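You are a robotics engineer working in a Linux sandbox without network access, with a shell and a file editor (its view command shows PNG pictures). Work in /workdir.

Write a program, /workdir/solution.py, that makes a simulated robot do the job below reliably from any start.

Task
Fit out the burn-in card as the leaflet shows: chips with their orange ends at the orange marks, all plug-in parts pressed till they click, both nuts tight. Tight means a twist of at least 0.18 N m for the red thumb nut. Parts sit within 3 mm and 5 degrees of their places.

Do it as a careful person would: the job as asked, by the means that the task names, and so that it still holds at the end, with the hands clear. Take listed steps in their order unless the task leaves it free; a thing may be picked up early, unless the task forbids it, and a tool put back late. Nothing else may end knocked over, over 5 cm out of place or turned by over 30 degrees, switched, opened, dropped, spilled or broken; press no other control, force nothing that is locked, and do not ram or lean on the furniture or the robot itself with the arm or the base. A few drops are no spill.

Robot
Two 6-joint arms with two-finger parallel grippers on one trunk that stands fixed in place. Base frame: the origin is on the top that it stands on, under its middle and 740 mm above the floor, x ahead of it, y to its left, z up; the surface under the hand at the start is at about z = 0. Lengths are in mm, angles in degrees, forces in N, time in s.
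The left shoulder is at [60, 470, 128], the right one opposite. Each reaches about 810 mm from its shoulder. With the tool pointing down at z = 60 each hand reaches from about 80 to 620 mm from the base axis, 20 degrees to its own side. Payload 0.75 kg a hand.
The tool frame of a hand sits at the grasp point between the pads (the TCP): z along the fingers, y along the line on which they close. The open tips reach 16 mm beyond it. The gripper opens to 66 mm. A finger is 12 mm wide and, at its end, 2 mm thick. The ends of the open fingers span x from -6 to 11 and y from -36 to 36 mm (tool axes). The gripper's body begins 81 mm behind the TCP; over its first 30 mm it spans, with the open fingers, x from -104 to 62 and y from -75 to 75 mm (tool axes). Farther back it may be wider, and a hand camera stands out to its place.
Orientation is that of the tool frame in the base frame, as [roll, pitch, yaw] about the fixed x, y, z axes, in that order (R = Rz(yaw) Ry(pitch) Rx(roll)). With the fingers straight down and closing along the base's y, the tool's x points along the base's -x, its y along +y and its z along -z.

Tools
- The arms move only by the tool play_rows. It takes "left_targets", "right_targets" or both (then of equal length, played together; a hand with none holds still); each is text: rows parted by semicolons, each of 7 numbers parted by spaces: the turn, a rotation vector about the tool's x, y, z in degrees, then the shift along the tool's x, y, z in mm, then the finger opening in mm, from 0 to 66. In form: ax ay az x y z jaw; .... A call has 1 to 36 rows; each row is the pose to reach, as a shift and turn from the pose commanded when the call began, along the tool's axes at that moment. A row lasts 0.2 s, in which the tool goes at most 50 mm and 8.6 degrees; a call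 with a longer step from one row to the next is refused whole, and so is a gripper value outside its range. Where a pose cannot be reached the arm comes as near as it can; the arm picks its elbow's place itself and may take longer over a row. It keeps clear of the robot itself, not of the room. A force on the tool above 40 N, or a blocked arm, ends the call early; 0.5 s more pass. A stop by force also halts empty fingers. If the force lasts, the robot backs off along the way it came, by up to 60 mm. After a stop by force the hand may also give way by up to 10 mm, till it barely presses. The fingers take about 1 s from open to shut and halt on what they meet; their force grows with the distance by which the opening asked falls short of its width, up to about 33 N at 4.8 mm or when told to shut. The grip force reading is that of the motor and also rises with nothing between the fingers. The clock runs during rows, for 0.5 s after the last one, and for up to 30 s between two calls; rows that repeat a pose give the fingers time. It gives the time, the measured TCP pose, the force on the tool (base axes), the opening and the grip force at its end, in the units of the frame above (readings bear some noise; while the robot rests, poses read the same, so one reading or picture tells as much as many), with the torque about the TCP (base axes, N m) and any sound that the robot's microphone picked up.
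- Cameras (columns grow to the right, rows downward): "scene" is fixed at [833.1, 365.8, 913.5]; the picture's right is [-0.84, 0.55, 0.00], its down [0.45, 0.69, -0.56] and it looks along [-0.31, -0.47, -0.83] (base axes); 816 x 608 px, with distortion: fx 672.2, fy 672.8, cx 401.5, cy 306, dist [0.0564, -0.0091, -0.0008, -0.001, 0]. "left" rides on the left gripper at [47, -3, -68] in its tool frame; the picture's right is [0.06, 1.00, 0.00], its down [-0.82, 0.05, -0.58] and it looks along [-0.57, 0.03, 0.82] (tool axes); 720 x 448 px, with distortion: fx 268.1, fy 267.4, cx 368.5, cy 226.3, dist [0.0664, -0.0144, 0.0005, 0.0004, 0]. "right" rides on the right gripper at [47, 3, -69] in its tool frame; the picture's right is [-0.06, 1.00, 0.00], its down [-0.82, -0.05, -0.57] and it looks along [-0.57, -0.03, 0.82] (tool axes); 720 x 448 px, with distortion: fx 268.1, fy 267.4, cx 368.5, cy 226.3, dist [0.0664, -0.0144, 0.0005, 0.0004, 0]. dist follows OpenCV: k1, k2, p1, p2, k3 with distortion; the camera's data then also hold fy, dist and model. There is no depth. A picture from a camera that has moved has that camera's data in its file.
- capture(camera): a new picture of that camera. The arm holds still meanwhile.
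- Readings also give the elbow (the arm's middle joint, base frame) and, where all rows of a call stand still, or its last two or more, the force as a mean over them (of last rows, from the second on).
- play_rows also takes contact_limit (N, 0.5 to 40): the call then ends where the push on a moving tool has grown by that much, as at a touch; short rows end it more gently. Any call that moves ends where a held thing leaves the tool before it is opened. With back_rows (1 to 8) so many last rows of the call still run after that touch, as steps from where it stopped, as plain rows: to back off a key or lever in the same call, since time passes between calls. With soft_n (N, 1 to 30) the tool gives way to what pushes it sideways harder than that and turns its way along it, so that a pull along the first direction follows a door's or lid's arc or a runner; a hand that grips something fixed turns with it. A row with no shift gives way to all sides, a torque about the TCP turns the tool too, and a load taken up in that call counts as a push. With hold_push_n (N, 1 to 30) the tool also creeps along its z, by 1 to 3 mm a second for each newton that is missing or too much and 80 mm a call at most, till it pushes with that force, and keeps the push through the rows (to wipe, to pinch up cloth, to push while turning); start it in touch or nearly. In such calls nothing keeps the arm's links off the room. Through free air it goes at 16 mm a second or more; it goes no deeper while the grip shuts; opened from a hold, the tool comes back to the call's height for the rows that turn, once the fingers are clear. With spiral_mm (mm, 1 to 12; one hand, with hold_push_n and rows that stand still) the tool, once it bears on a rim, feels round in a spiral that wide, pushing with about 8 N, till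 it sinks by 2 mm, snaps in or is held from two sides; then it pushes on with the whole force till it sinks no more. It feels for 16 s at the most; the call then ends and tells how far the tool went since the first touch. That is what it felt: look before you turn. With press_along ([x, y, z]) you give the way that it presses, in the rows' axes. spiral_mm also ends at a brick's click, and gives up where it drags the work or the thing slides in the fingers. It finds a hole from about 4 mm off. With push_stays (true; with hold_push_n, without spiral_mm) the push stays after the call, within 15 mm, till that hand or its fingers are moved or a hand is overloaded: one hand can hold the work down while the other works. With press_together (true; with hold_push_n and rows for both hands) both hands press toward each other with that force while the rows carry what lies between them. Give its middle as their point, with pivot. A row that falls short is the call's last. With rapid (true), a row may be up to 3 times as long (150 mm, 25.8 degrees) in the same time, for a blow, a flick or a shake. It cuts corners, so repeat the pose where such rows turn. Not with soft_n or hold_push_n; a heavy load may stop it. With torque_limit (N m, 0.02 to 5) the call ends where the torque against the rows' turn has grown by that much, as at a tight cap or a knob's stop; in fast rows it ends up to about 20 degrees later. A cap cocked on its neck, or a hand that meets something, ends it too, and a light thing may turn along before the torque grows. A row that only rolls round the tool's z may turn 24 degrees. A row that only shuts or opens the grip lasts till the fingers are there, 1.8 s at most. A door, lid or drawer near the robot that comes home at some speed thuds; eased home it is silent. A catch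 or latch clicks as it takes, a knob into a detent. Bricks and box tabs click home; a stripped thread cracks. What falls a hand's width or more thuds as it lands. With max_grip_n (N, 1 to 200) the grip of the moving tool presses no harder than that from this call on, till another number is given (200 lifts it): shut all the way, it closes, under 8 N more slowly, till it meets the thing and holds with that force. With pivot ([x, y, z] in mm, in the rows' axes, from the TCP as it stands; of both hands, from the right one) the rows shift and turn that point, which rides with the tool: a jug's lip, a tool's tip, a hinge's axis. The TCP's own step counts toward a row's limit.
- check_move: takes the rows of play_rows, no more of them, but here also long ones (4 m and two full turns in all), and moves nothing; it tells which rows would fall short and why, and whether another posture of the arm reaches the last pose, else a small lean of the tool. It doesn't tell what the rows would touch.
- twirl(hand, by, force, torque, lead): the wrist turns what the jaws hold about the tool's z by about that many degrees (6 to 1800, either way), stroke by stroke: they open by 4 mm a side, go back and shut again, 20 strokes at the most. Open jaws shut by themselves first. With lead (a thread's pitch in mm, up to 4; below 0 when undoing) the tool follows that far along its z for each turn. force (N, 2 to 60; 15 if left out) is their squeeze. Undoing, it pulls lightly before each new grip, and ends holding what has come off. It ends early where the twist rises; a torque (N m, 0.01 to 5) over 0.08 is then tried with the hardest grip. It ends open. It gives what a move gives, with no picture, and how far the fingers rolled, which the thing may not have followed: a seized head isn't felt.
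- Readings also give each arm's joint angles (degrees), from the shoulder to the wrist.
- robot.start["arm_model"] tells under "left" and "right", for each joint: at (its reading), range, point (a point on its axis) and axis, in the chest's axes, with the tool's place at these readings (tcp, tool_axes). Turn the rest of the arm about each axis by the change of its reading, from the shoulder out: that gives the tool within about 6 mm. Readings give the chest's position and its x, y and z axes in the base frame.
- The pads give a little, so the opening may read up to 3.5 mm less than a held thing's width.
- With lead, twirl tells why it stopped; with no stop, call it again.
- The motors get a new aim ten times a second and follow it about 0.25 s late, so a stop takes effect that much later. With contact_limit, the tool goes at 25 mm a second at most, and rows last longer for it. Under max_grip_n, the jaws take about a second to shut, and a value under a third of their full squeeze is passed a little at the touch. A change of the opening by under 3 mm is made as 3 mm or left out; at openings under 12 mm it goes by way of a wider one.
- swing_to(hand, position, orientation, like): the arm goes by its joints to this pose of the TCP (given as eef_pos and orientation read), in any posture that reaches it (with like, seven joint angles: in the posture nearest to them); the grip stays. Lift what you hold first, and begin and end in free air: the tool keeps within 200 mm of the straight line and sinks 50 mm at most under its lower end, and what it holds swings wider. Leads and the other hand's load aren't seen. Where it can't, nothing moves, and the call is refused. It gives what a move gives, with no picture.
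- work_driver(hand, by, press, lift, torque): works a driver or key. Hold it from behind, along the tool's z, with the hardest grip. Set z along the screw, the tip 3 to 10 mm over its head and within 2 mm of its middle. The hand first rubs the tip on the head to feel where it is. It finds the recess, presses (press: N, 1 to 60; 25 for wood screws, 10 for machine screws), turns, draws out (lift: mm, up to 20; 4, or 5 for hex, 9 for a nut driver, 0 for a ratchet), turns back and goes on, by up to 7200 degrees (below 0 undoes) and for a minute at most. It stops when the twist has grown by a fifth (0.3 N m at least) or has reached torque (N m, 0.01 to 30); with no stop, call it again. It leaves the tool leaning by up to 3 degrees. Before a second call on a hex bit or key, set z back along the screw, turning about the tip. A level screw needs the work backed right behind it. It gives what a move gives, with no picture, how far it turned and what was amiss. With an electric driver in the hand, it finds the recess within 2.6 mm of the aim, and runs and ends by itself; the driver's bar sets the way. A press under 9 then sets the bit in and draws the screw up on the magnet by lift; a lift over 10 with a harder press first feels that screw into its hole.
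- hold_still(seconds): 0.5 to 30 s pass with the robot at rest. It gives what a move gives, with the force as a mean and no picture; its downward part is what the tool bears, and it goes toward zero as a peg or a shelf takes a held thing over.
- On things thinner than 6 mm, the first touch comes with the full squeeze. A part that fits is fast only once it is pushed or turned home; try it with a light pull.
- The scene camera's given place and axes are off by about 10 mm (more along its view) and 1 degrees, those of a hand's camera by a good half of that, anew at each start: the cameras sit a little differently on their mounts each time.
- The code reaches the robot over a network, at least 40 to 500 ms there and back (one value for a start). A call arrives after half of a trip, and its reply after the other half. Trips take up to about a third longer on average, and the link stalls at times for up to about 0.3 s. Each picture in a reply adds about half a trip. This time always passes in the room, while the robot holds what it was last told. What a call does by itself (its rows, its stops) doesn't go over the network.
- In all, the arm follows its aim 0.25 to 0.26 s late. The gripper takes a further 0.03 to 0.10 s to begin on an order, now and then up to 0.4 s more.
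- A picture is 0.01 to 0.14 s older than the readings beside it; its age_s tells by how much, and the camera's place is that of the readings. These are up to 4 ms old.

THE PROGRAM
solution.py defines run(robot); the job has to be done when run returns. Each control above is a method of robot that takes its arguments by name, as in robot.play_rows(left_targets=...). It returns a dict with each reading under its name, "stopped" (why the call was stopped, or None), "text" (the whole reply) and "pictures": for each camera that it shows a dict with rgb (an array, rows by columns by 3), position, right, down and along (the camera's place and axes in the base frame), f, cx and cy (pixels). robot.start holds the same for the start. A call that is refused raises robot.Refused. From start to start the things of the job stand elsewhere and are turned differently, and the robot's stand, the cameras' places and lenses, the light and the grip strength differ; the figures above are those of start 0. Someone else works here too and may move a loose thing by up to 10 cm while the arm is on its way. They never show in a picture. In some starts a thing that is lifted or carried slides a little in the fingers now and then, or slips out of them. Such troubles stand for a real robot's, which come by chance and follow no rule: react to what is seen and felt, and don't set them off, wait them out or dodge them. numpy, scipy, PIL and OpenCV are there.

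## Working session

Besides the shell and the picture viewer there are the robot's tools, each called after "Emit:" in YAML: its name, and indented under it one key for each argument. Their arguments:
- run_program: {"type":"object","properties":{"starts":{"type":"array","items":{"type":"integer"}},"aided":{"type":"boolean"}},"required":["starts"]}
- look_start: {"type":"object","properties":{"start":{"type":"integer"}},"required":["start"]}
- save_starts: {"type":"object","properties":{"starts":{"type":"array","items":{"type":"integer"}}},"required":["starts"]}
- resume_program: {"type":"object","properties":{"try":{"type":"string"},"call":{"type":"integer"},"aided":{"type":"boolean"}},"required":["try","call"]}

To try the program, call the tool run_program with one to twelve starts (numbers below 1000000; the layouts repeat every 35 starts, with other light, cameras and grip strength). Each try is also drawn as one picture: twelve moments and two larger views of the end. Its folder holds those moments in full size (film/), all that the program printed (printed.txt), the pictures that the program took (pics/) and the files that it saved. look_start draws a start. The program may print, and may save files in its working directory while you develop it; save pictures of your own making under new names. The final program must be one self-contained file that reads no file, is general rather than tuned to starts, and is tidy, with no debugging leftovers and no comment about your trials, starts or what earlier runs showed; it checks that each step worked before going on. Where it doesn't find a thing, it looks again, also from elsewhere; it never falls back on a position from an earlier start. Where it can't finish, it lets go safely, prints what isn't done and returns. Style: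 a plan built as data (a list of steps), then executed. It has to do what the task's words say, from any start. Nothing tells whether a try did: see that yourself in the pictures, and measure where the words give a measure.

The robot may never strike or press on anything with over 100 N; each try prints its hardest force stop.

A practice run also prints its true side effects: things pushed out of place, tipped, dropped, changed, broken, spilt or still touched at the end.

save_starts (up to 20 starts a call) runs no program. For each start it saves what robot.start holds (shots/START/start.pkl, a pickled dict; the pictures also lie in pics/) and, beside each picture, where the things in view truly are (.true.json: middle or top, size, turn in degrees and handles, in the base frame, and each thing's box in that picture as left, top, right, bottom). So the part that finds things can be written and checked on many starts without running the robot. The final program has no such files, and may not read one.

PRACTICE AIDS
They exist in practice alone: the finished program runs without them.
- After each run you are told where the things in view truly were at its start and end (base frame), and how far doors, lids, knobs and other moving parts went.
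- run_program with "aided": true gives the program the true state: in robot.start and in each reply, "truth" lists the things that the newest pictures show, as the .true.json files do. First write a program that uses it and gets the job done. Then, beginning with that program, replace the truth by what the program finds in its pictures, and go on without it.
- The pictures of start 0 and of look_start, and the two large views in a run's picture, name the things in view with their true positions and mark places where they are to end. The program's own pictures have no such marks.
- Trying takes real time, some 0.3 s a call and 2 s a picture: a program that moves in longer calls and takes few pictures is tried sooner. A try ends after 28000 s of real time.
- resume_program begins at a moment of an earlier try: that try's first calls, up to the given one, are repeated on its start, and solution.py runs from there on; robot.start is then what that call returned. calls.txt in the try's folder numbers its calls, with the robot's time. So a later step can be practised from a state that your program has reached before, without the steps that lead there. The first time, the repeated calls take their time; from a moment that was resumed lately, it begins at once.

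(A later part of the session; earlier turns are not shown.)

```bash
cd /workdir && cat src/30_view.py src/40_card.py src/42_parts.py
```

```text
# ---------------------------------------------------------------- pictures and edges


def ramp(value, low, high):
    return np.clip((value - low) / (high - low), 0, 1)


def colour_maps(rgb):
    """How much each pixel looks like each colour, from 0 to 100. The beige table sets the white balance."""
    logs = np.log(rgb + 8)
    u, v = logs[..., 0] - logs[..., 1], logs[..., 2] - logs[..., 1]
    table = (np.abs(u - .02) < .08) & (np.abs(v + .13) < .08) & (rgb[..., 1] > 130)
    if table.sum() > 5000:
        u, v = u - np.median(u[table]) + .02, v - np.median(v[table]) - .13
    hue, strength, light = np.degrees(np.arctan2(v, u)), np.hypot(u, v), rgb.max(2)
    bluish = (v + .13 - u + .02) / .63  # 0 on the table, 1 on a tray
    plain = ramp(np.abs(u + v + .08), .2, .12) * ramp(bluish, .1, .2) * ramp(bluish, .8, .62)
    dark = cv2.morphologyEx(ramp(light, 90, 55) * ramp(strength, .65, .45), cv2.MORPH_CLOSE, np.ones((5, 5)))
    maps = {"red": ramp(strength, .2, .45) * ramp(np.abs(hue), 36, 24),
            "orange": ramp(strength, .35, .6) * ramp(np.abs(hue + 54), 22, 15),
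            "yellow": ramp(strength, .3, .55) * ramp(np.abs(hue + 87), 19, 12),
            "blue": ramp(v, .32, .48) * ramp(v + .5 * u, .14, .24) * ramp(u, 0, -.15),
            "drab": np.maximum(dark, plain),
            "table": ramp(np.hypot(u - .02, v + .13), .11, .07) * ramp(light, 90, 120),
            "dark": ramp(light, 130, 90),
            "chip": np.maximum(ramp(bluish, .8, .5) * ramp(u, -.25, -.15), dark)}
    return {name: (100 * value).astype(np.uint8) for name, value in maps.items()}


class View:
    """A picture with its lens and the best known pose of its camera."""

    def __init__(self, picture):
        self.rgb = np.ascontiguousarray(picture["rgb"][..., :3])
        self.smooth = cv2.GaussianBlur(self.rgb.astype(np.float32), (0, 0), .7)
        self.free = np.ones(self.rgb.shape[:2], np.uint8)
        self.pose = frame(picture["right"], picture["down"], picture["along"], picture["position"])
        self.focal = np.array([picture["f"], picture.get("fy", picture["f"])], float)
        self.centre = np.array([picture["cx"], picture["cy"]], float)
        self.dist = np.array(picture.get("dist", np.zeros(5)), float)
        self.q = self.opening = None  # of the arm that carries the camera
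        self.colours = {}

    @property
    def eye(self):
        return self.pose[:3, 3]

    def project(self, points):
        """Pixels of points; those far outside the field of view stay outside the picture."""
        local = carry(inv(self.pose), points)
        plane = local[..., :2] / np.maximum(local[..., 2:], 1e-3)
        x, y = plane[..., 0], plane[..., 1]
        k1, k2, p1, p2, k3 = self.dist
        r2 = np.minimum(x * x + y * y, 3.)
        x, y = np.clip(x, -1.7, 1.7), np.clip(y, -1.7, 1.7)
        skew = np.stack([2 * p1 * x * y + p2 * (r2 + 2 * x * x), p1 * (r2 + 2 * y * y) + 2 * p2 * x * y], -1)
        bent = plane * (1 + r2 * (k1 + r2 * (k2 + r2 * k3)))[..., None] + skew
        return np.clip(bent * self.focal + self.centre, -2e4, 2e4)

    def rays(self, pixels):
        plane = (np.asarray(pixels, float) - self.centre) / self.focal
        plane = cv2.undistortPoints(plane.reshape(-1, 1, 2), np.eye(3), self.dist).reshape(plane.shape)
        return np.concatenate([plane, np.ones(plane.shape[:-1] + (1,))], -1) @ self.pose[:3, :3].T

    def at_height(self, pixels, z):
        rays = self.rays(pixels)
        return self.eye + rays * ((z - self.eye[2]) / np.minimum(rays[..., 2:], -1e-3))

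    def sample(self, pixels, image=None, nearest=False):
        image = self.smooth if image is None else image
        grid = np.asarray(pixels, np.float32)
        flat = grid.reshape(-1, grid.shape[-2] if grid.ndim > 1 else 1, 2)
        out = cv2.remap(image, flat, None, cv2.INTER_NEAREST if nearest else cv2.INTER_LINEAR)
        return out.reshape(grid.shape[:-1] + image.shape[2:])

    def shows(self, points):
        return self.sample(self.project(points), self.free, nearest=True) > 0

    def unmasked(self, pose):
        view = copy.copy(self)
        view.pose, view.free = pose, np.ones_like(self.free)
        return view

    def without(self, solids):
        """The same picture with the pixels of these solids left out."""
        view = copy.copy(self)
        view.free = self.free.copy()
        for solid in solids:
            if carry(inv(self.pose), solid)[:, 2].min() > 5:
                cv2.fillConvexPoly(view.free, self.outline(solid), 0, shift=4)
        return view

    def likeness(self, colour):
        if not self.colours:
            self.colours.update(colour_maps(self.smooth))
        return self.colours[colour]

    def tinted(self, colour):
        """The same picture in grey, bright where it has that colour."""
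        view = copy.copy(self)
        view.smooth = cv2.cvtColor(self.likeness(colour), cv2.COLOR_GRAY2RGB).astype(np.float32)
        return view

    def outline(self, points):
        """Convex outline of points, in sixteenths of a pixel."""
        return cv2.convexHull(np.round(self.project(points) * 16).astype(np.int32))


@dataclass
class Edges:
    """Points on a model's edges. Where `tint` is set, that mix of colours falls towards `outward`."""
    points: np.ndarray
    along: np.ndarray
    outward: np.ndarray
    tint: np.ndarray

    @staticmethod
    def line(start, end, outward, count, tint=(0, 0, 0), trim=.85):
        start, end = np.asarray(start, float), np.asarray(end, float)
        steps = .5 + trim * ((np.arange(count) + .5) / count - .5)
        rows = [np.tile(np.asarray(v, float), (count, 1)) for v in (unit(end - start), outward, tint)]
        return Edges(start + steps[:, None] * (end - start), *rows)

    @staticmethod
    def join(pieces):
        return Edges(*(np.concatenate(c) for c in zip(*((e.points, e.along, e.outward, e.tint) for e in pieces))))

    def moved(self, pose):
        spin = pose[:3, :3].T
        return Edges(carry(pose, self.points), self.along @ spin, self.outward @ spin, self.tint)

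    def only(self, keep):
        return Edges(self.points[keep], self.along[keep], self.outward[keep], self.tint[keep])


def seek_edges(view, edges, radius):
    """Searches across each edge point. Gives image normals, offsets in pixels, strengths and visibility."""
    pixels = view.project(edges.points)
    along = unit(view.project(edges.points + .3 * edges.along) - pixels)
    normal = along[:, ::-1] * (-1, 1)
    normal *= np.where(((view.project(edges.points + .3 * edges.outward) - pixels) * normal).sum(1) < 0, -1, 1)[:, None]
    steps = np.arange(-radius - 1, radius + 1.01, .5)
    across = pixels[:, None] + normal[:, None] * steps[:, None]
    profile = sum(view.sample(across + k * along[:, None]) for k in (-1.5, 0, 1.5)) / 3
    free = view.sample(across, view.free, nearest=True) > 0
    fall = profile[:, :-2] - profile[:, 2:]
    response = np.where(edges.tint.any(1)[:, None], (fall * edges.tint[:, None]).sum(2), np.linalg.norm(fall, axis=2))
    before, peak, after = response[:, :-2], response[:, 1:-1], response[:, 2:]
    steps = steps[2:-2]
    score = np.where((peak >= before) & (peak >= after) & free[:, :-4] & free[:, 4:], peak, 0)
    best = np.arange(len(pixels)), (score * np.exp(-.5 * (steps / radius) ** 2)).argmax(1)
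    curve = np.minimum(before[best] - 2 * peak[best] + after[best], -1e-6)
    found = steps[best[1]] + np.clip(.25 * (before[best] - after[best]) / curve, -.5, .5)
    middle = len(steps) // 2 + 2
    return normal, found, score[best], free[:, middle - 2:middle + 3].all(1)


@dataclass
class Fit:
    pose: np.ndarray
    information: np.ndarray
    hits: int
    seen: int

    @property
    def share(self):
        return self.hits / max(self.seen, 1)


def fit_edges(views, model, pose, spread, radii, least=3., prior=None):
    """Fits the pose of a model, given as model(eye) -> Edges in its own frame, to pictures.

    `spread` tells how far each of the six nudges from `prior` (the start, if left out) is likely to go.
    """
    prior = pose if prior is None else prior
    stiffness = np.diag(1 / np.asarray(spread, float) ** 2) if np.ndim(spread) == 1 else np.linalg.inv(spread)
    information, hits, seen = np.zeros((6, 6)), 0, 0
    for radius in radii:
        rows, gaps, seen = [np.zeros((0, 6))], [np.zeros(0)], 0
        for view in views:
            edges = model(carry(inv(pose), view.eye)).moved(pose)
            edges = edges.only(view.shows(edges.points)) if len(edges.points) else edges
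            if not len(edges.points):
                continue
            normal, found, strength, visible = seek_edges(view, edges, radius)
            good = visible & (strength > least)
            points = edges.points[good]
            slope = view.project(points[:, None] + .05 * np.eye(3)) - view.project(points)[:, None]
            slope = (slope * normal[good][:, None]).sum(2) / .05
            rows.append(np.hstack([slope, np.radians(np.cross(points - pose[:3, 3], slope))]))
            gaps.append(found[good])
            seen += visible.sum()
        rows, gaps = np.vstack(rows), np.concatenate(gaps)
        strayed, step, noise = offset(prior, pose), np.zeros(6), max(.5, radius / 4)
        for _ in range(5):
            weights = 1 / (noise ** 2 + (gaps - rows @ step) ** 2)
            information = rows.T @ (rows * weights[:, None])
            step = np.linalg.solve(information + stiffness, rows.T @ (weights * gaps) - stiffness @ strayed)
        pose = nudge(pose, step)
        hits = int((np.abs(gaps - rows @ step) < .8).sum())
    return Fit(pose, information, hits, int(seen))


# ---------------------------------------------------------------- the card

BOARD_Z = 23.6
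BOARD_SIZE = (185., 264.5)
CARD_SIZE = (190., 270., BOARD_Z)
STUD_TOP = 92.
STUDS = {"S1": (-55., -118.), "S2": (-55., 118.)}
CHANNELS = (-75., -25., 25., 75.)
# Sockets by name: middle (x, y), outer size (x, y) and height, in the card's frame.
SOCKETS = {
    **{f"U{k + 1}": (-55., y, 42., 34., 5.7) for k, y in enumerate(CHANNELS)},
    **{f"R{k + 1}": (8., y, 36., 26., 8.6) for k, y in enumerate(CHANNELS)},
    "F1": (64., -100., 21., 32., 8.6), "F2": (64., -58., 21., 32., 8.6),
    "J1": (64., -8., 32., 21., 8.6), "J2": (64., 34., 32., 21., 8.6),
    "K1": (64., 94., 30., 38., 8.6),
}
WHITE, BLACK, ORANGE, GREEN = (.5, 0, .5), (0, -1, 0), (1, -.5, -.5), (-1, 1, 0)


def rectangle(x, y, z, length, width, counts, tint):
    """The four sides of a level rectangle, each as (outward, middle, edges)."""
    for outward, count in zip((X, -X, Y, -Y), counts):
        middle = np.array([x, y, z]) + outward * (length / 2, width / 2, 0)
        half = np.cross(Z, outward) * (length / 2, width / 2, 0)
        yield outward, middle, Edges.line(middle - half, middle + half, outward, count, tint)


def card_outline():
    """All edges of the card, and for each point on which side of its wall the eye has to be (0: any)."""
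    pieces = []
    for name, (x, y, length, width, height) in SOCKETS.items():
        black = name.startswith("U")
        top = rectangle(x, y, BOARD_Z + height, length, width, [4] * 4, BLACK if black else WHITE)
        pieces += [(e, -1 if black else 0) for _, _, e in top]
        if black:
            pieces += [(e, 1) for _, _, e in rectangle(x, y, BOARD_Z, length, width, [4] * 4, BLACK)]
            pieces += [(e, 0) for _, _, e in rectangle(-30.3, y, BOARD_Z, 5.5, 30.5, [3, 0, 1, 1], ORANGE)]
    pieces += [(e, 0) for _, _, e in rectangle(0, 0, BOARD_Z, *BOARD_SIZE, [24, 24, 18, 18], GREEN)]
    return Edges.join([e for e, _ in pieces]), np.concatenate([np.full(len(e.points), s) for e, s in pieces])


CARD_EDGES, CARD_EDGE_SIDES = card_outline()


def card_edges(eye):
    return CARD_EDGES.only(CARD_EDGE_SIDES * ((eye - CARD_EDGES.points) * CARD_EDGES.outward).sum(1) >= 0)



# ---------------------------------------------------------------- the parts

TURNS = np.array([frame(x, y, np.cross(x, y)) for x, y in itertools.product(np.vstack([np.eye(3), -np.eye(3)]), repeat=2)
                  if x @ y == 0])


def block(pose, size):
    return carry(pose, CORNERS * size)


@dataclass(eq=False)
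class Kind:
    """A kind of part: a prism about its z, which points up once it is fitted."""
    name: str
    colour: str
    size: tuple
    count: int
    sides: int = 4
    bevel: float = .35
    marks: tuple = ()  # level patches: x, y, z, length, width, colour
    holes: tuple = ()  # through holes along z: x, diameter
    hub: float = 0.  # how far a collar stands out below
    fins: int = 0  # plates across x, whose tips are all there is of the top
    label: tuple = None  # what tells the top from the other faces: length, width, and its ink
    shade: float = None  # tells drab kinds apart: the log of their brightness against the ground
    halves: int = 2  # in how many turns about z it fits its place
    flips: bool = False  # whether it also fits upside down
    closings: tuple = (0, 1, 2)  # the axes along which fingers can close on it

    def __post_init__(self):
        self.size = np.array(self.size, float)
        angles = np.arange(self.sides) * 360 / self.sides
        normals = carry(turn(2, angles), [X])[:, 0]
        ring = carry(turn(2, angles + 180 / self.sides), [X])[:, 0] / np.cos(np.pi / self.sides)
        tops, feet = ((ring + way * Z) * (self.size - self.bevel) / 2 for way in (1, -1))
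        self.corners = np.vstack([tops, feet])
        lines = [line for k in range(self.sides) for line in (
            (tops[k - 1], tops[k], Z, normals[k]), (feet[k - 1], feet[k], -Z, normals[k]),
            (feet[k], tops[k], normals[k], normals[(k + 1) % self.sides]))]
        counts = [int(np.clip(np.linalg.norm(b - a) / 3.5, 2, 30)) for a, b, _, _ in lines]
        combs = [self.fins > 0 and m[2] > .5 and abs(n[1]) > .5 for _, _, m, n in lines]
        counts = np.where(combs, self.fins, counts)
        self.rims = Edges.join([Edges.line(a, b, m + n, count, trim=1.06 if comb else .85)
                                for (a, b, m, n), count, comb in zip(lines, counts, combs)])
        self.rim_faces = np.repeat([line[2:] for line in lines], counts, 0)
        self.details = [edges for x, y, z, length, width, _ in self.marks
                        for _, _, edges in rectangle(x, y, z, length, width, [3] * 4, (0, 0, 0))]
        ring = carry(turn(2, np.arange(0, 360, 30)), [X])[:, 0]
        self.details += [Edges((x, 0, self.size[2] / 2) + diameter / 2 * ring, np.cross(Z, ring), ring, 0 * ring)
                         for x, diameter in self.holes]
        # Turns that leave the outline nearly as it is, and those after which the part fits its place just as well.
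        self.lookalikes = TURNS[np.abs(np.abs(TURNS[:, :3, :3]) @ self.size - self.size).max(1) < 2.5]
        self.equals = turn(2, np.arange(self.halves) * 360 / self.halves)
        if self.flips:
            self.equals = np.vstack([self.equals, self.equals @ turn(0, 180)])

    def facing(self, eyes):
        """For each rim point, the cosines under which its two faces are seen."""
        return (unit(eyes[..., None, :] - self.rims.points)[..., None, :] * self.rim_faces).sum(-1)

    def silhouette(self, eye):
        facing = self.facing(eye)
        edges = self.rims.only(facing.prod(1) < 0)
        edges.tint = np.full_like(edges.tint, 1 / 3)
        return edges

    def edges(self, eye, details=True):
        facing = self.facing(eye)
        creases = (facing.min(1) > .25) & (np.abs((self.rim_faces[:, 0] * self.rim_faces[:, 1]).sum(1)) < .1)
        seen = [self.rims.only((facing.prod(1) < 0) | creases)]
        return Edges.join(seen + [e for e in self.details if details and unit(eye - e.points[0])[2] > .3])

    def rests(self):
        """The distinct ways to lie on a level top, as turns."""
        ways = []
        for way in TURNS:
            twins = self.equals if self.colour == "chip" else self.lookalikes
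            if not any(np.allclose((way @ twin)[2, :3], old[2, :3]) for twin in twins for old in ways):
                ways.append(way)
        return np.array(ways)

    @property
    def squat(self):
        """Whether it lies best the way that it is fitted."""
        return self.size[2] < self.size[:2].min()

    @property
    def foot(self):
        return -self.size[2] / 2 - self.hub

    def solid(self, pose):
        patches = [(0, 0, self.foot, *self.size[:2] / 2)] + [mark[:5] for mark in self.marks]
        patches = [block(pose @ shift(x, y, z), (length, width, 0)) for x, y, z, length, width in patches]
        return np.concatenate([carry(pose, self.corners), *patches], -2)

    def set_on(self, poses, height):
        """The poses, raised or lowered till the part's lowest point is at that height."""
        return shift((height - self.solid(poses)[..., 2].min(-1))[..., None] * Z) @ poses


# Inks: the colours that they add, and a window (across, along; in half millimetres) that their strokes never fill.
DARK_INK, PALE_INK = ((-.6, -.4, 0), (3, 15)), ((.5, .5, 0), (3, 15))
GOLD, FIN_TIPS = ((.5, .5, -1), (15, 3)), ((.2, .2, 0), (15, 15))
CHIP = Kind("chip", "chip", (34, 25.5, 12.6), 4, bevel=0, halves=1,
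            marks=((-2.27, 0, 8.5, 18.1, 18.1, "dark"), (13.65, 0, 6.3, 6.7, 25.5, "orange")))
SINK = Kind("heat sink", "drab", (44, 35.8, 28.4), 4, bevel=0, fins=10, label=(36, 26, FIN_TIPS), shade=-1.3)
BAR = Kind("clamp bar", "drab", (262, 20, 10), 1, bevel=0, holes=((-118, 10), (118, 10)), shade=.15, flips=True, closings=(1,))
NUT = Kind("thumb nut", "red", (29, 29, 12), 2, sides=12, bevel=0, holes=((0, 8.5),), hub=4., halves=12, closings=(0,))
YELLOW_LOAD = Kind("yellow load module", "yellow", (28, 18, 28), 1, label=(5, 12, DARK_INK))
RED_LOAD = Kind("red load module", "red", (28, 18, 28), 1, label=(5, 12, PALE_INK))
WHITE_LOAD = Kind("white load module", "drab", (28, 18, 28), 1, label=(5, 12, DARK_INK), shade=.22)
BLUE_LOAD = Kind("blue load module", "blue", (28, 18, 28), 1, label=(5, 12, PALE_INK))
FUSE = Kind("fuse holder", "orange", (24, 13, 26), 2, label=(15, 6, DARK_INK))
RELAY = Kind("relay", "drab", (30, 22, 30), 1, label=(20, 7, DARK_INK), shade=-.12)
PLUG = Kind("shorting plug", "drab", (24, 13, 26), 2, label=(17, 4, GOLD), shade=-1.)
KINDS = [BAR, CHIP, SINK, NUT, YELLOW_LOAD, RED_LOAD, WHITE_LOAD, BLUE_LOAD, FUSE, RELAY, PLUG]


@dataclass(eq=False)
class Part:
    """A part that has been found. Till it is `oriented`, any lookalike of its pose may be the true one."""
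    kind: Kind
    pose: np.ndarray
    oriented: bool = False
    site: str = None  # where on the card it has been fitted

    def solid(self):
        return self.kind.solid(self.pose)
```

```bash
cd /workdir && cat src/45_hand.py src/50_calibration.py src/55_space.py src/65_room.py
```

```text
# ---------------------------------------------------------------- the hand

OPEN = 66.
TIP = np.array([3.4, 0, 16.5])
# Each finger as its camera sees it, y counted outward from the pad: knuckle, tip (three corners), inner rim.
FINGER_OUTLINES = {
    -1: np.array([(15.9, 18.9, -22), (8., 2.4, 16.5), (8., -.2, 16.5), (-1.5, -.3, 16.5), (-20.1, 4.9, -35)]),
    1: np.array([(16.5, 18.5, -22), (8.5, 1.4, 16.9), (8.5, .3, 16.9), (-1.2, .1, 16.3), (-19.8, 5.4, -35)]),
}
# Sections through a finger: z, least and greatest x, thickness.
FINGER_SECTIONS = ((16.5, -1.5, 8.3, 2.3), (11, -3.5, 9.5, 5), (5.5, -5.5, 10.5, 7.5), (0, -7, 11.5, 10),
                   (-8, -10.5, 13, 13), (-16, -14, 15, 16.5), (-25, -18, 17, 20), (-35, -22, 20, 24),
                   (-47, -27, 25, 29), (-60, -30, 28, 29))
HAND_BODY = np.array(
    [(x, y, z) for x, z in ((-40, -105), (-40, -76), (-17, -76), (6, -76), (28, -76), (28, -105))
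     for y in np.linspace(-77, 77, 8)]
    + [(x, y, z) for x, z in ((42, -68), (59, -73), (60, -96)) for y in (-12, 12)]
    + [(x, y, z) for x, z in ((-60, -105), (-80, -98), (-96, -89), (-107, -106), (-118, -124)) for y in (-22, 0, 22)])
# The line of sight that runs just clear of the fingertips, as a frame whose z points along it.
SIGHT = shift(47, 0, -68) @ turn(1, -18)


def finger_outline(side, opening):
    return (FINGER_OUTLINES[side] + (0, opening / 2, 0)) * (1, side, 1)


def finger_edges(opening):
    pieces, dark = [], (-.33,) * 3
    for side in (-1, 1):
        knuckle, outer, inner, lower, rim = finger_outline(side, opening)
        pieces += [Edges.line(outer, knuckle, (1, side, 1), 14, dark, .9),
                   Edges.line(inner, lower, (0, -side, .5), 5, dark, .7),
                   Edges.line(lower, rim, (-.5, -side, 0), 14, dark, .9)]
    return Edges.join(pieces)


def mask_fingers(view, tool, opening, margin):
    """Marks the pixels that the hand itself takes up."""
    view.free[:4] = 0
    for side in (-1, 1):
        pixels = view.project(carry(tool, finger_outline(side, opening)))
        below = pixels[-1] + 600 * unit(pixels[-1] - pixels[-2])
        beside = pixels[0] + (600 * side, -10)
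        shape = np.round(np.vstack([beside, pixels, below, (beside[0], below[1])])).astype(np.int32)
        cv2.fillPoly(view.free, [shape], 0)
        cv2.polylines(view.free, [shape], True, 0, 2 * margin)


def finger_points(opening, shut=None):
    """Points on the room that the fingers sweep between an opening and a narrower one."""
    inner = (opening if shut is None else shut) / 2
    points = []
    for z, low, high, thickness in FINGER_SECTIONS:
        outer = opening / 2 + thickness
        points += [(x, outer, z) for x in np.linspace(low, high, 2 + int((high - low) / 12))]
        points += [(x, y, z) for x in (low, high) for y in (inner, (inner + outer) / 2)]
    return np.vstack([points, np.array(points) * (1, -1, 1)])


def link_points(frames):
    """Points along the middle of the upper arm, the forearm and the wrist."""
    return np.concatenate([carry(frames[1], [(0, 0, 130), (0, 0, 190), (0, 0, 250), (0, 0, 300)]),
                           carry(frames[2], [(0, 0, z) for z in (0, 60, 120, 180, 240, 300)]),
                           carry(frames[-1], [(0, 0, -165), (0, 0, -130)])], -2)


# ---------------------------------------------------------------- calibration


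class Calibration:
    """How an arm and its camera truly stand: joint offsets, camera mount and base, six numbers each."""
    SPREAD = np.array([.01, 3, 3, 3, 3, 3, 6, 6, 6, .6, .6, .6, 25, 25, 5, .5, .5, 2])
    SCATTER = np.diag([.3, .3, .3, .06, .06, .06]) ** 2

    def __init__(self, shoulder, mount):
        self.shoulder, self.given_mount = shoulder, mount
        self.values = np.zeros(18)
        self.card_sights, self.finger_sights = [], []

    def base(self, values=None):
        return shift(self.shoulder) @ twist((self.values if values is None else values)[12:])

    def mount(self, values=None):
        return self.given_mount @ twist((self.values if values is None else values)[6:12])

    def frames(self, q):
        base = self.base()
        return [base @ pose for pose in joint_frames(np.zeros(3), q + self.values[:6])]

    def tool(self, q, values=None):
        values = self.values if values is None else values
        return self.base(values) @ forward(np.zeros(3), q + values[:6])

    def joints(self, tool):
        return inverse(np.zeros(3), inv(self.base()) @ tool) - self.values[:6]

    @staticmethod
    def sight(view, fit, scatter):
        """A fit as seen from the camera, with the weights of its errors."""
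        weights = np.linalg.inv(np.linalg.cholesky(np.linalg.inv(fit.information + 1e-4 * np.eye(6)) + scatter))
        return inv(view.pose) @ fit.pose, weights

    def add_card(self, q, view, fit, card):
        self.card_sights.append((q, card, *self.sight(view, fit, self.SCATTER)))
        self.solve()

    def add_fingers(self, view, fit):
        self.finger_sights.append(self.sight(view, fit, self.SCATTER))
        self.solve()

    def solve(self):
        cards = [np.array(column) for column in zip(*self.card_sights)]
        fingers = [np.array(column) for column in zip(*self.finger_sights)]

        def misfits(values):
            out = [values / self.SPREAD]
            if cards:
                q, card, seen, weights = cards
                out.append(weights @ offset(card, self.tool(q, values) @ self.mount(values) @ seen)[..., None])
            if fingers:
                seen, weights = fingers
                out.append(weights @ untwist(self.mount(values) @ seen)[..., None])
            return np.concatenate([part.ravel() for part in out])

        self.values = least_squares(misfits, self.values, loss="soft_l1", f_scale=2., max_nfev=20).x


# ---------------------------------------------------------------- free space


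class Space:
    """The table as a map of heights. A solid is the corners of a convex body; it fills all room below its top."""
    ORIGIN = np.array([-250., -950.])
    SHAPE = (1900, 1200)

    def __init__(self, solids, bases=()):
        self.solids, self.bases, self.maps = list(solids), list(bases), {}

    def heights(self, margin, bases):
        """Tenths of a millimetre, with every solid grown by the margin."""
        if (margin, bases) not in self.maps:
            layers = [(solid[:, 2].max() + up * margin, out * margin, solid)
                      for solid in self.solids + self.bases * bases for up, out in ((.5, 1.), (1., .6))]
            heights = np.full(self.SHAPE, 10 * margin, np.int16)
            for top, out, solid in sorted(layers, key=lambda layer: layer[0]):
                hull = cv2.convexHull(np.round((solid[:, :2] - self.ORIGIN) * 16).astype(np.int32))
                cv2.fillConvexPoly(heights, hull, round(10 * top), shift=4)
                cv2.polylines(heights, [hull], True, round(10 * top), max(1, round(2 * out - 1)), shift=4)
            self.maps[margin, bases] = heights
        return self.maps[margin, bases]

    def above(self, points, margin, bases=True):
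        """How high the lowest of each set of points lies over the solids grown by the margin."""
        cells = (points[..., :2] + (.5 - self.ORIGIN)).astype(np.int32)
        rows, columns = cells[..., 1].clip(0, self.SHAPE[0] - 1), cells[..., 0].clip(0, self.SHAPE[1] - 1)
        return (points[..., 2] - self.heights(margin, bases)[rows, columns] / 10).min(-1)

    def open_spots(self, low, high, room, count, spacing):
        """Flat places with room around them on the table or a tray, between two corners; first those that both arms reach best."""
        heights = self.heights(0, True)
        flat = ((heights == 0) | (heights == 10 * TRAY_FLOOR)).astype(np.uint8)
        (left, top), (right, bottom) = (np.array([low, high]) - self.ORIGIN).astype(int)
        free = cv2.distanceTransform(flat, cv2.DIST_L2, 3)[top:bottom, left:right]
        x, y = np.meshgrid(np.arange(left, right) + self.ORIGIN[0], np.arange(top, bottom) + self.ORIGIN[1])
        merit = np.where(free > room, 1000 + np.minimum(free, room + 15) - .15 * np.hypot(x - 60, np.abs(y) + 470), 0)
        spots = []
        while len(spots) < count and merit.max() > 0:
            column, row = cv2.minMaxLoc(merit)[3]
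            cv2.circle(merit, (column, row), spacing, 0, -1)
            spots.append((x[row, column], y[row, column], heights[row + top, column + left] / 10))
        return np.array(spots).reshape(-1, 3)

    def clearance(self, frames, fingers, margin):
        """The same for a whole arm. Its bulkier pieces keep a wider berth than the fingers' points."""
        return np.minimum.reduce([self.above(carry(frames[-1], fingers), margin),
                                  self.above(carry(frames[-1], HAND_BODY), margin + 5),
                                  self.above(link_points(frames), margin + 42, bases=False)])


# ---------------------------------------------------------------- finding the card, the trays and the leaflet

LEAFLET_SIZE = (420., 298.)
LEAFLET_LEAN = shift(0, 0, 5.5) @ turn(1, -30)
TRAY_SIZES = ((300., 272.), (300., 282.))
TRAY_FLOOR, TRAY_RIM = 8., 12.5
GRID_CELL = 4.
GRID = np.stack(np.meshgrid(np.arange(50, 850, GRID_CELL), np.arange(-800, 800, GRID_CELL)), -1)


def colour_lead(view, channel, rivals):
    """By what share one colour channel exceeds the stronger of its rivals."""
    return (view.smooth[..., channel] - view.smooth[..., rivals].max(-1)) / (view.smooth[..., channel] + 15)


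def from_above(view, values, z):
    """A picture of values as a plan of the table."""
    return view.sample(view.project(np.dstack([GRID, np.full(GRID.shape[:2], z)])), values.astype(np.float32))


def find_pattern(plan, patches, count, spacing):
    """The poses at which level patches (x, y, length, width, weight) best match a plan."""
    found, half = [], 70
    for yaw in range(-180, 180, 4):
        kernel = np.zeros((2 * half + 1,) * 2, np.float32)
        for x, y, length, width, weight in patches:
            corners = block(turn(2, yaw) @ shift(x, y, 0), (length, width, 0))[:, :2] / GRID_CELL + half
            cv2.fillConvexPoly(kernel, cv2.convexHull(np.round(16 * corners).astype(np.int32)), weight, shift=4)
        score = cv2.filter2D(plan, -1, kernel, borderType=cv2.BORDER_CONSTANT)
        for _ in range(count):
            _, best, _, cell = cv2.minMaxLoc(score)
            cv2.circle(score, cell, int(spacing / GRID_CELL), -1e9, -1)
            found.append((best, shift(*GRID[cell[::-1]], 0) @ turn(2, yaw)))
    chosen = []
    for _, pose in sorted(found, key=lambda item: -item[0]):
        if len(chosen) < count and all(apart(pose, other)[0] > spacing for other in chosen):
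            chosen.append(pose)
    return chosen


def best_fit(views, model, starts, spread, radii, enough, **options):
    """Fits from one start after the other, till one is good enough."""
    best = None
    for start in starts:
        fit = fit_edges(views, model, start, spread, radii, **options)
        best = fit if best is None or fit.hits > best.hits else best
        if best.share >= enough and best.hits > 40:
            break
    return best


def steps_around(length, reach=(1, 1, 1)):
    """The steps to the neighbours in a grid, shortest first."""
    return length * np.array(sorted(itertools.product(*(range(-n, n + 1) for n in reach)), key=np.linalg.norm), float)


def level(pose, z=0.):
    return shift(pose[0, 3], pose[1, 3], z) @ turn(2, heading(pose[:3, 0]))


def find_card(view, share):
    """Fits the card in a picture of the whole table. Gives None unless that share of its edges is found."""
    greenness = np.clip(colour_lead(view, 1, [0]) / .12, 0, 1) * (colour_lead(view, 2, [1]) < .03) - .2
    patches = [(0, 0, 225, 304, -.5), (0, 0, *BOARD_SIZE, 1.)] + [(*socket[:4], -.5) for socket in SOCKETS.values()]
    roughs = find_pattern(from_above(view, greenness, BOARD_Z), patches, 4, 20)
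    starts = [shift(step) @ rough @ turn(2, flip) for rough in roughs for step in steps_around(12, (2, 2, 0)) for flip in (0, 180)]
    fit = best_fit([view], card_edges, starts, [20, 20, 20, 1, 1, 4], (10, 6, 4, 3, 2), .75)
    return fit if fit.share > share and fit.hits > 80 else None


def find_trays(view):
    """Pose and size of each tray."""
    trays = []
    blueness = np.clip(colour_lead(view, 2, [0]) / .2, 0, 1) - .5
    for rough in find_pattern(from_above(view, blueness, TRAY_RIM), [(0, 0, 350, 325, -3.), (0, 0, 300, 275, 1.)], 2, 280):
        options = []
        for size, yaw in itertools.product(TRAY_SIZES, (0, 90)):
            edges = Edges.join([e for _, _, e in rectangle(0, 0, TRAY_RIM, *size, [25] * 4, (-1, 0, 1))])
            fit = fit_edges([view], lambda eye: edges, rough @ turn(2, yaw), [20, 20, 2, .1, .1, 4], (12, 8, 4, 3, 2))
            options.append((fit.hits, level(fit.pose), size))
        hits, pose, size = max(options, key=lambda option: option[0])
        if hits > 25:
            trays.append((pose, size))
    return trays


def find_table(view, card):
    """The outline of the table top: that of the bare patches which lie around the card."""
    bare = cv2.morphologyEx((from_above(view, view.likeness("table"), 0) > 50).astype(np.uint8), cv2.MORPH_OPEN, np.ones((5, 5)))
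    count, patches = cv2.connectedComponents(bare)
    near = np.linalg.norm(GRID - card[:2, 3], axis=-1) < 330
    points = GRID[np.isin(patches, [k for k in range(1, count) if (patches[near] == k).any()])]
    return cv2.convexHull(points.astype(np.float32))


def leaflet_edges(_):
    """The sheet's rim, and that of its picture from above."""
    pieces = []
    for (left, right, low, high), count, tint in (((-210, 210, 0, 298), 16, (0, 0, 0)), ((52.5, 149, 11, 79), 8, (-.33,) * 3)):
        a, b, c, d = (0, left, low), (0, right, low), (0, right, high), (0, left, high)
        pieces += [Edges.line(*side, count, tint) for side in ((a, b, -Z), (b, c, Y), (c, d, Z), (d, a, -Y))]
    return Edges.join(pieces).moved(LEAFLET_LEAN)


def find_leaflet(view):
    """The pose of the leaflet's foot, found by the two dark green pictures on its bottom row, or None."""
    paleness = np.log(view.smooth.min(2) + 15) - np.clip(colour_lead(view, 1, [0]) / .2, 0, 1)
    paleness = cv2.GaussianBlur(paleness, (0, 0), 1.5)
    dark = [(0, y, z) for y in (62, 100, 139) for z in (18, 32)] + [(0, -138, 38), (0, -95, 25), (0, -65, 42)]
    pale = [(0, y, z) for y in (-185, -25, 25, 175) for z in (20, 65)] + [(0, -135, 14), (0, -65, 80)]
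    best = []
    for yaw in range(-24, 25, 4):
        x, y = (v.ravel() for v in np.meshgrid(np.arange(100, 400, 6), np.arange(-350, 350, 6)))
        poses = shift(np.column_stack([x, y, 0 * x])) @ turn(2, yaw)
        inked, blank = (np.sort(view.sample(view.project(carry(poses @ LEAFLET_LEAN, p)), paleness)) for p in (dark, pale))
        score = blank[:, :6].mean(1) - inked[:, -6:].mean(1)
        best += [(score[k], poses[k]) for k in np.argsort(-score)[:5]]
    starts = [pose for _, pose in sorted(best, key=lambda item: -item[0])]
    fit = best_fit([view], leaflet_edges, starts, [10, 10, 5, .6, .6, 4], (8, 5, 3, 2), .7)
    return level(fit.pose) if fit.hits > 40 else None


def leaflet_solids(foot):
    width, length = LEAFLET_SIZE
    return [block(foot @ LEAFLET_LEAN @ shift(0, 0, s), (6, width + 6, 12)) for s in np.arange(5, length + 5, 10)]


def tray_solids(pose, size):
    rims = [block(pose @ shift(outward * (np.array([*size, 0]) / 2 - 2.5) + TRAY_RIM / 2 * Z),
                  np.where(outward, 5, (*size, TRAY_RIM))) for outward in (X, -X, Y, -Y)]
    return rims + [block(pose @ shift(0, 0, TRAY_FLOOR / 2), (*size, TRAY_FLOOR))]


def card_solids(card):
    blocks = [(0, 0, *CARD_SIZE)] + [(x, y, 8, 8, STUD_TOP) for x, y in STUDS.values()]
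    blocks += [(x, y, length, width, BOARD_Z + height) for x, y, length, width, height in SOCKETS.values()]
    blocks += [(17, y, 28, 12, BOARD_Z + 10) for y in (-120, 120)]  # capacitors
    return [block(card @ shift(x, y, top / 2), (length, width, top)) for x, y, length, width, top in blocks]
```

```bash
cd /workdir && cat src/68_finding.py src/70_planner.py
```

```text
# ---------------------------------------------------------------- finding and measuring parts


def match(view, kind, poses):
    """For each pose: how well the colours in and around the part's outline agree, and what share of it shows."""
    eyes = carry(inv(poses), [view.eye])[:, 0]
    rims = kind.rims.only(slice(None, None, 2))
    rim = kind.facing(eyes)[:, ::2].prod(-1) < 0
    across = unit(np.cross(rims.along, rims.points - eyes[:, None]))
    across *= np.sign((across * rims.outward).sum(-1, keepdims=True))
    width = 2.2 * np.maximum(1, np.linalg.norm(eyes, axis=1) / view.focal[0])[:, None, None]
    inner, outer = (view.project(carry(poses, rims.points + way * width * across)) for way in (-1, 1))
    shown = rim * view.sample(inner, view.free, nearest=True) * view.sample(outer, view.free, nearest=True)
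    inside, outside = (view.sample(pixels, view.likeness(kind.colour)) / 100 for pixels in (inner, outer))
    step = ramp(np.linalg.norm(view.sample(inner) - view.sample(outer), axis=-1), 10, 45)
    score = ((.5 * inside + .5 * (inside - outside).clip(0) * step + .2 * step) * shown).sum(1) / (1.2 * shown.sum(1) + 1e-6)
    for x, y, z, length, width, colour in kind.marks:
        pixels = view.project(carry(poses, block(shift(x, y, z), (.5 * length, .6 * width, 0))[::2]))
        marked = view.sample(pixels, view.likeness(colour)).mean(1) / 100
        score += .3 * (marked - .7) * (unit(eyes)[:, 2] > .3) - .1 * (unit(eyes)[:, 2] <= .3)
    return score - .12 * kind.squat * (np.abs(poses[:, 2, 2]) < .7), shown.sum(1) / rim.sum(1)


def shade_in(view, kind, pose):
    """The log of the brightness of the part's upper face against that of the ground around it."""
    solid = kind.solid(pose)
    top = solid[np.argsort(-solid[:, 2])[:kind.sides]]
    ring = pose[:3, 3] + carry(turn(2, np.arange(0, 360, 20)), [(min(kind.size[0], 40), 0, 0)])[:, 0]
    inside, around = (view.sample(view.project(points)).max(1) for points in ((top + top.mean(0)) / 2, ring))
    return np.log((np.median(inside) + 8) / (np.percentile(around, 65) + 8))


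def agreement(views, kind, pose):
    """The match over all pictures that show the place, from 0 to about 1."""
    scores, weights, shades = [], [], []
    for view in views:
        (score,), (shown,) = match(view, kind, pose[None])
        if shown > (.2 if kind is BAR else .55):
            scores.append(score)
            weights.append(shown * view.focal[0] / np.linalg.norm(view.eye - pose[:3, 3]))
            shades.append(0 if kind.shade is None else shade_in(view, kind, pose) - kind.shade)
    if not scores:
        return 0.
    return np.average(scores, weights=weights) - .6 * ramp(abs(np.median(shades)), .15 if kind.shade is None or kind.shade > -.5 else .5, 1.2)


def showing(views, point, most):
    """The pictures that show a point best."""
    views = [view for view in views if view.shows(point + 8 * CORNERS).mean() > .5]
    return sorted(views, key=lambda view: np.linalg.norm(view.eye - point) / view.focal[0])[:most]


def fit_part(views, kind, pose, spread, coarse=(6, 4, 2)):
    """Fits by colour first, which shadows do not disturb, and then by the edges themselves."""
    rough = fit_edges([view.tinted(kind.colour) for view in views], kind.silhouette, pose, spread, coarse, least=8.)
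    return fit_edges(views, kind.edges, rough.pose, spread, (2.5, 2, 2), least=4., prior=pose)


def seeds(view, colour, radius):
    """Points on the table at the middles of blobs of a colour, given how wide such a part is at least."""
    pixels = np.stack(np.meshgrid(*(np.arange(n) for n in view.free.shape[::-1])), -1)
    mask = view.likeness(colour) > 50
    mask = cv2.morphologyEx(mask.astype(np.uint8), cv2.MORPH_OPEN, np.ones((3, 3)))
    depth = cv2.distanceTransform(cv2.morphologyEx(mask, cv2.MORPH_CLOSE, np.ones((7, 7))) & view.free, cv2.DIST_L2, 5)
    depth = cv2.GaussianBlur(depth, (0, 0), 2)
    peaks = pixels[(depth >= cv2.dilate(depth, np.ones((13, 13)))) & (depth > 1.2)]
    if not len(peaks):
        return np.zeros((0, 3))
    points = view.at_height(peaks, 20)
    wide = depth[peaks[:, 1], peaks[:, 0]] * np.linalg.norm(points - view.eye, axis=1) / view.focal[0]
    return points[np.argsort(-wide)][(np.sort(wide)[::-1] > radius) & (np.sort(wide)[::-1] < 36)]


def guesses(view, kind, point, ground):
    """Poses in which a part may lie near a point. `ground` gives the tilts and heights that the place allows."""
    step = 30 if kind.sides > 4 else 5 if kind is BAR else 15
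    ways = (turn(2, np.arange(0, 360 if kind.marks else 180, step))[:, None] @ kind.rests()).reshape(-1, 4, 4)
    poses = np.vstack([kind.set_on(tilt @ ways, height) for tilt, height in ground(point, kind)])
    ray = point - view.eye
    poses[:, :2, 3] = view.eye[:2] + ray[:2] * (poses[:, 2:3, 3] - view.eye[2]) / ray[2]
    return poses


def identify(views, kind, point, ground):
    """The best pose for a part of this kind near a point, with its agreement."""
    views = showing(views, point, 4)
    if not views:
        return 0., None
    poses = guesses(views[0], kind, point, ground)
    for steps, kept in ((steps_around(6, (1, 1, 0)), 40), (steps_around(3, (1, 1, 0)), 40)):
        poses = (shift(steps)[:, None] @ poses).reshape(-1, 4, 4)
        scores = 0
        for view in views[:1 if len(poses) > 1000 else 3]:
            score, shown = match(view, kind, poses)
            scores = scores + np.where(shown > .5, score, .3)
        poses = poses[np.argsort(-scores)[:kept]]
    if agreement(views, kind, poses[0]) < .35:
        return 0., None
    starts = []
    for pose in poses:
        if len(starts) < 4 and all(apart(pose @ kind.lookalikes, other)[1].min() > 14 for other in starts):
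            starts.append(pose)
    fits = [fit_part(views, kind, pose, [6, 6, 2, 3, 3, 12]) for pose in starts]
    return max(((agreement(views, kind, fit.pose) * (.6 + .4 * min(1, fit.share / .7)), fit.pose) for fit in fits),
               key=lambda item: item[0])


def find_parts(views, wanted, ground, allowed):
    """Finds parts by kind, `wanted[kind]` of each at most, at points that `allowed` lets pass."""
    candidates = []
    for colour in dict.fromkeys(kind.colour for kind in wanted):
        kinds = [kind for kind in wanted if kind.colour == colour]
        tried = [(shift(0, 0, -99), 0)]
        for view in views:
            for point in seeds(view, "orange", 1.5) if colour == "chip" else seeds(view, colour, 4.5):
                ray = unit(point - view.eye)
                if not allowed(point) or any(np.linalg.norm(np.cross(pose[:3, 3] - point, ray)) < reach for pose, reach in tried):
                    continue
                tried.append((shift(point), 7))
                for kind in kinds:
                    starts = [point] if colour != "chip" else point + steps_around(13, (1, 1, 0))[1:5]
                    score, pose = max((identify(views, kind, start, ground) for start in starts), key=lambda item: item[0])
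                    if score > .5:
                        candidates.append((score, kind, pose))
                        tried.append((pose, (20 if score > .7 else 8)))
    found = []
    for score, kind, pose in sorted(candidates, key=lambda item: -item[0]):
        crowded = any(apart(pose, other.pose)[0] < .4 * (kind.size[:2].min() + other.kind.size[:2].min()) for other in found)
        if not crowded and sum(other.kind is kind for other in found) < wanted[kind]:
            found.append(Part(kind, pose))
    return found


def find_bar(views, allowed):
    """The best pose for the clamp bar, with its agreement."""
    shown = sum(from_above(view, view.free, 24) for view in views)
    drab = sum(from_above(view, view.likeness("drab") / 100 * view.free, 24) for view in views) / shown.clip(1e-3)
    plan = np.where(shown > .5, drab - .3, 0).astype(np.float32)
    options = [(0., None)]
    for rough in find_pattern(plan, [(0, 0, 290, 46, -.7), (0, 0, *BAR.size[:2], 1.)], 4, 15):
        if allowed(rough[:3, 3]):
            pose = fit_part(views, BAR, rough @ shift(0, 0, 21), [8, 8, 2, 1, .5, 3], (10, 6, 4, 2)).pose
            poses = pose @ shift(np.arange(-40, 41, 2.)[:, None] * X)
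            scores = sum(score * shown for score, shown in (match(view, BAR, poses) for view in views))
            fit = fit_part(views, BAR, poses[scores.argmax()], [4, 4, 2, 1, .5, 2])
            options.append((agreement(views, BAR, fit.pose) * (.6 + .4 * min(1, fit.share / .7)), fit.pose))
    return max(options, key=lambda option: option[0])


def label_contrast(view, kind, pose):
    """How sharply a picture shows the part's top (pixels a millimetre), and how much a label stands out on it."""
    length, width, (ink, window) = kind.label
    x, y = np.meshgrid(*(np.arange(1.5 - half, half - 1.4, .5) for half in kind.size[:2] / 2))
    points = carry(pose, np.dstack([x, y, np.full(x.shape, kind.size[2] / 2)]))
    inside, sight = (np.abs(x) < length / 2) & (np.abs(y) < width / 2), view.eye - points.mean((0, 1))
    if not view.shows(points)[inside].all():
        return 0., 0.
    inked = np.log(cv2.GaussianBlur(view.sample(view.project(points)), (0, 0), 1) + 20) @ np.float32(ink)
    strokes = cv2.morphologyEx(inked, cv2.MORPH_TOPHAT, np.ones(window))[inside]
    return unit(sight) @ pose[:3, 2] * view.focal[0] / np.linalg.norm(sight), np.sqrt(np.mean(strokes ** 2))


# ---------------------------------------------------------------- choosing hands and grasps

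HOVER = 42.  # how high over a part the hand stops to look
GAPE = 10.  # how much wider than a part the fingers open
REGRASP_COST = 1.
PAD = np.array([(x, 0, z) for z in range(-20, 17) for x in range(-16, 17)
                if -1.5 - .36 * (16.5 - z) < x < 8.3 + .2 * (16.5 - z)])


def upward(pose):
    """That axis of a pose which points up most."""
    axis = np.abs(pose[2, :3]).argmax()
    return pose[:3, axis] * np.sign(pose[2, axis])


@dataclass
class Grasps:
    """Ways to hold a part: poses of the tool in the part's frame, the widths held, and how poor each hold is."""
    poses: np.ndarray
    widths: np.ndarray
    flaws: np.ndarray

    @staticmethod
    @functools.cache
    def of(kind):
        """A round part is held on the axis about which the wrist rolls, others by the middle of the fingertips."""
        poses, widths, flaws = [], [], []
        step, tip = (5, TIP * Z) if kind.sides > 4 else (15, TIP)
        sideways = (0,) if kind.sides > 4 else range(-60, 61, 15) if kind is BAR else (-3, 0, 3)
        for axis in kind.closings:
            across, along = np.delete(np.eye(3), axis, 0)
            face = kind.size * (1, max(np.tan(np.pi / kind.sides), .4), 1) / 2 + 1e-6
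            for way, angle, u, v in itertools.product((1, -1), range(0, 360, step), sideways, (-3, 0, 2, 6)):
                closing = way * np.eye(3)[axis]
                pose = frame(np.cross(closing, along), closing, along, u * across + v * along) @ turn(1, angle) @ shift(-tip)
                pad = carry(pose, PAD)
                pad = pad[(np.abs(pad) < face).all(1)]
                if len(pad) >= 35 and (np.abs(carry(pose, HAND_BODY)) > kind.size / 2 + 12).any(1).all():
                    poses.append(pose)
                    widths.append(kind.size[axis])
                    flaws.append(.6 * (1 - ramp(len(pad), 35, 170)) + .04 * np.linalg.norm(pad.mean(0)[:2]))
        return Grasps(np.array(poses), np.array(widths), np.array(flaws))

    @staticmethod
    def pokes(kind):
        """Poses of the shut fingertips on a part's top, with their lower corner at its middle."""
        yaw, lean = (v.ravel() for v in np.meshgrid(np.arange(0, 360, 15), np.arange(-45, 46, 5)))
        corner = TIP - 4 * np.sign(lean)[:, None] * X
        poses = shift(0, 0, kind.solid(np.eye(4))[:, 2].max()) @ turn(2, yaw) @ turn(1, 180 + lean) @ shift(-corner)
        return Grasps(poses, 0 * yaw, .1 * np.abs(np.sin(np.radians(yaw))))


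def hold_costs(arm, space, poses, grasps, lean_cost, among=True):
    """How awkward each grasp is at each pose of a part; infinite where the arm cannot take it."""
    ups = np.array([upward(pose) for pose in poses])
    costs = np.full((len(poses), len(grasps.poses)), np.inf)
    closing, pointing = (np.einsum("pi,pij,gj->pg", ups, poses[:, :3, :3], grasps.poses[:, :3, axis]) for axis in (1, 2))
    for width in np.unique(grasps.widths):
        which, how = np.nonzero((np.abs(closing) < .2) & (pointing < -.45) & (grasps.widths == width) & among)
        tools = poses[which] @ grasps.poses[how]
        q = arm.model.joints(tools)
        which, how, tools, q = (column[within_limits(q, 2)] for column in (which, how, tools, q))
        above = arm.model.joints(shift(HOVER * ups[which]) @ tools)
        good = within_limits(above, 2) & (np.abs(q - above).max(1) < 40)
        which, how, q, above = which[good], how[good], q[good], above[good]
        frames, fingers = arm.model.frames(q), finger_points(min(width + GAPE, OPEN), width)
        room = space.clearance(frames, fingers, 2)
        strain = (ramp(np.minimum(q[:, 2], above[:, 2]), 45, 20) ** 2 + ramp(np.minimum(q[:, 4], above[:, 4]), 30, 8)
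                  + .5 * ramp(np.abs(q[:, 3]), 60, 150) + .2 * ramp(np.abs(q[:, 5]), 90, 170))
        lean, slant = (np.degrees(np.arccos(np.clip(-frames[-1][:, 2, :3] @ way, -1, 1))) for way in (Z, unit(Z - .58 * X)))
        cramped = space.above(carry(frames[-1], fingers), 5) < -3
        awkward = .4 * cramped + .6 * strain + lean_cost * (lean / 45) ** 2 + .1 * (slant / 45) ** 2
        costs[which, how] = np.where(room > 0, awkward, np.inf)
    return costs + grasps.flaws / 2


def resting_poses(kind, spots, rests):
    """The poses in which a part may be set down at each spot, given the ways in which it is to lie."""
    yaws = np.arange(0, 180, 5) if kind is BAR else np.arange(0, 360, 30)
    ways = kind.set_on((turn(2, yaws)[:, None] @ rests).reshape(-1, 4, 4), 0)
    return (shift(spots)[:, None] @ ways).reshape(-1, 4, 4)


@dataclass
class Move:
    """One carry of a part: the grasp in its frame, and the pose that it is brought to."""
    arm: Arm
    grasp: np.ndarray
    width: float
    place: np.ndarray
    final: bool
    cost: float


def plan_move(arms, space, part, goals, places, lean_cost):
    """The first carry of the cheapest series that brings a part to one of the goals, or None.

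    The part may be set down at `places` on its way, to be taken anew by the same hand or the other.
    """
    kind, grasps = part.kind, Grasps.of(part.kind)
    count = len(grasps.poses)

    def costs(poses, leaning=.25, among=np.ones(2 * count, bool)):
        return np.hstack([hold_costs(arm, space, poses, grasps, leaning, among[k * count:][:count])
                          for k, arm in enumerate(arms)]).astype(np.float32)

    def move(state, place, final, cost):
        twin = kind.equals[starts[:, state].argmin()]
        return Move(arms[state // count], twin @ grasps.poses[state % count], grasps.widths[state % count],
                    place @ inv(twin), final, cost)

    starts, ends = costs(part.pose @ kind.equals), costs(goals, lean_cost)
    first, last = starts.min(0), ends.min(0)
    state = (first + last).argmin()
    best = move(state, goals[ends[:, state].argmin()], True, (first + last)[state])
    useful = np.isfinite(first) | np.isfinite(last)
    handy = np.tile(grasps.flaws < np.median(grasps.flaws), 2)
    table = np.full((len(places), 2 * count), np.inf, np.float32)
    for regrasps, among in ((1, useful), (3, handy & ~useful)):
        if not len(places) or best.cost <= first.min() + last.min() + min(regrasps, 2) * REGRASP_COST + .6:
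            break
        table = np.minimum(table, np.vstack([costs(some, among=among) for some in np.split(places, range(36, len(places), 36))]))
        onward = last
        for _ in range(regrasps):
            onward = table + (table + np.minimum(last, onward.reshape(-1, 2 * count).min(0))).min(1, keepdims=True) + REGRASP_COST
        totals = first + onward
        place, state = np.unravel_index(totals.argmin(), totals.shape)
        if totals[place, state] < best.cost:
            best = move(state, places[place], False, totals[place, state])
    return best if np.isfinite(best.cost) else None
```

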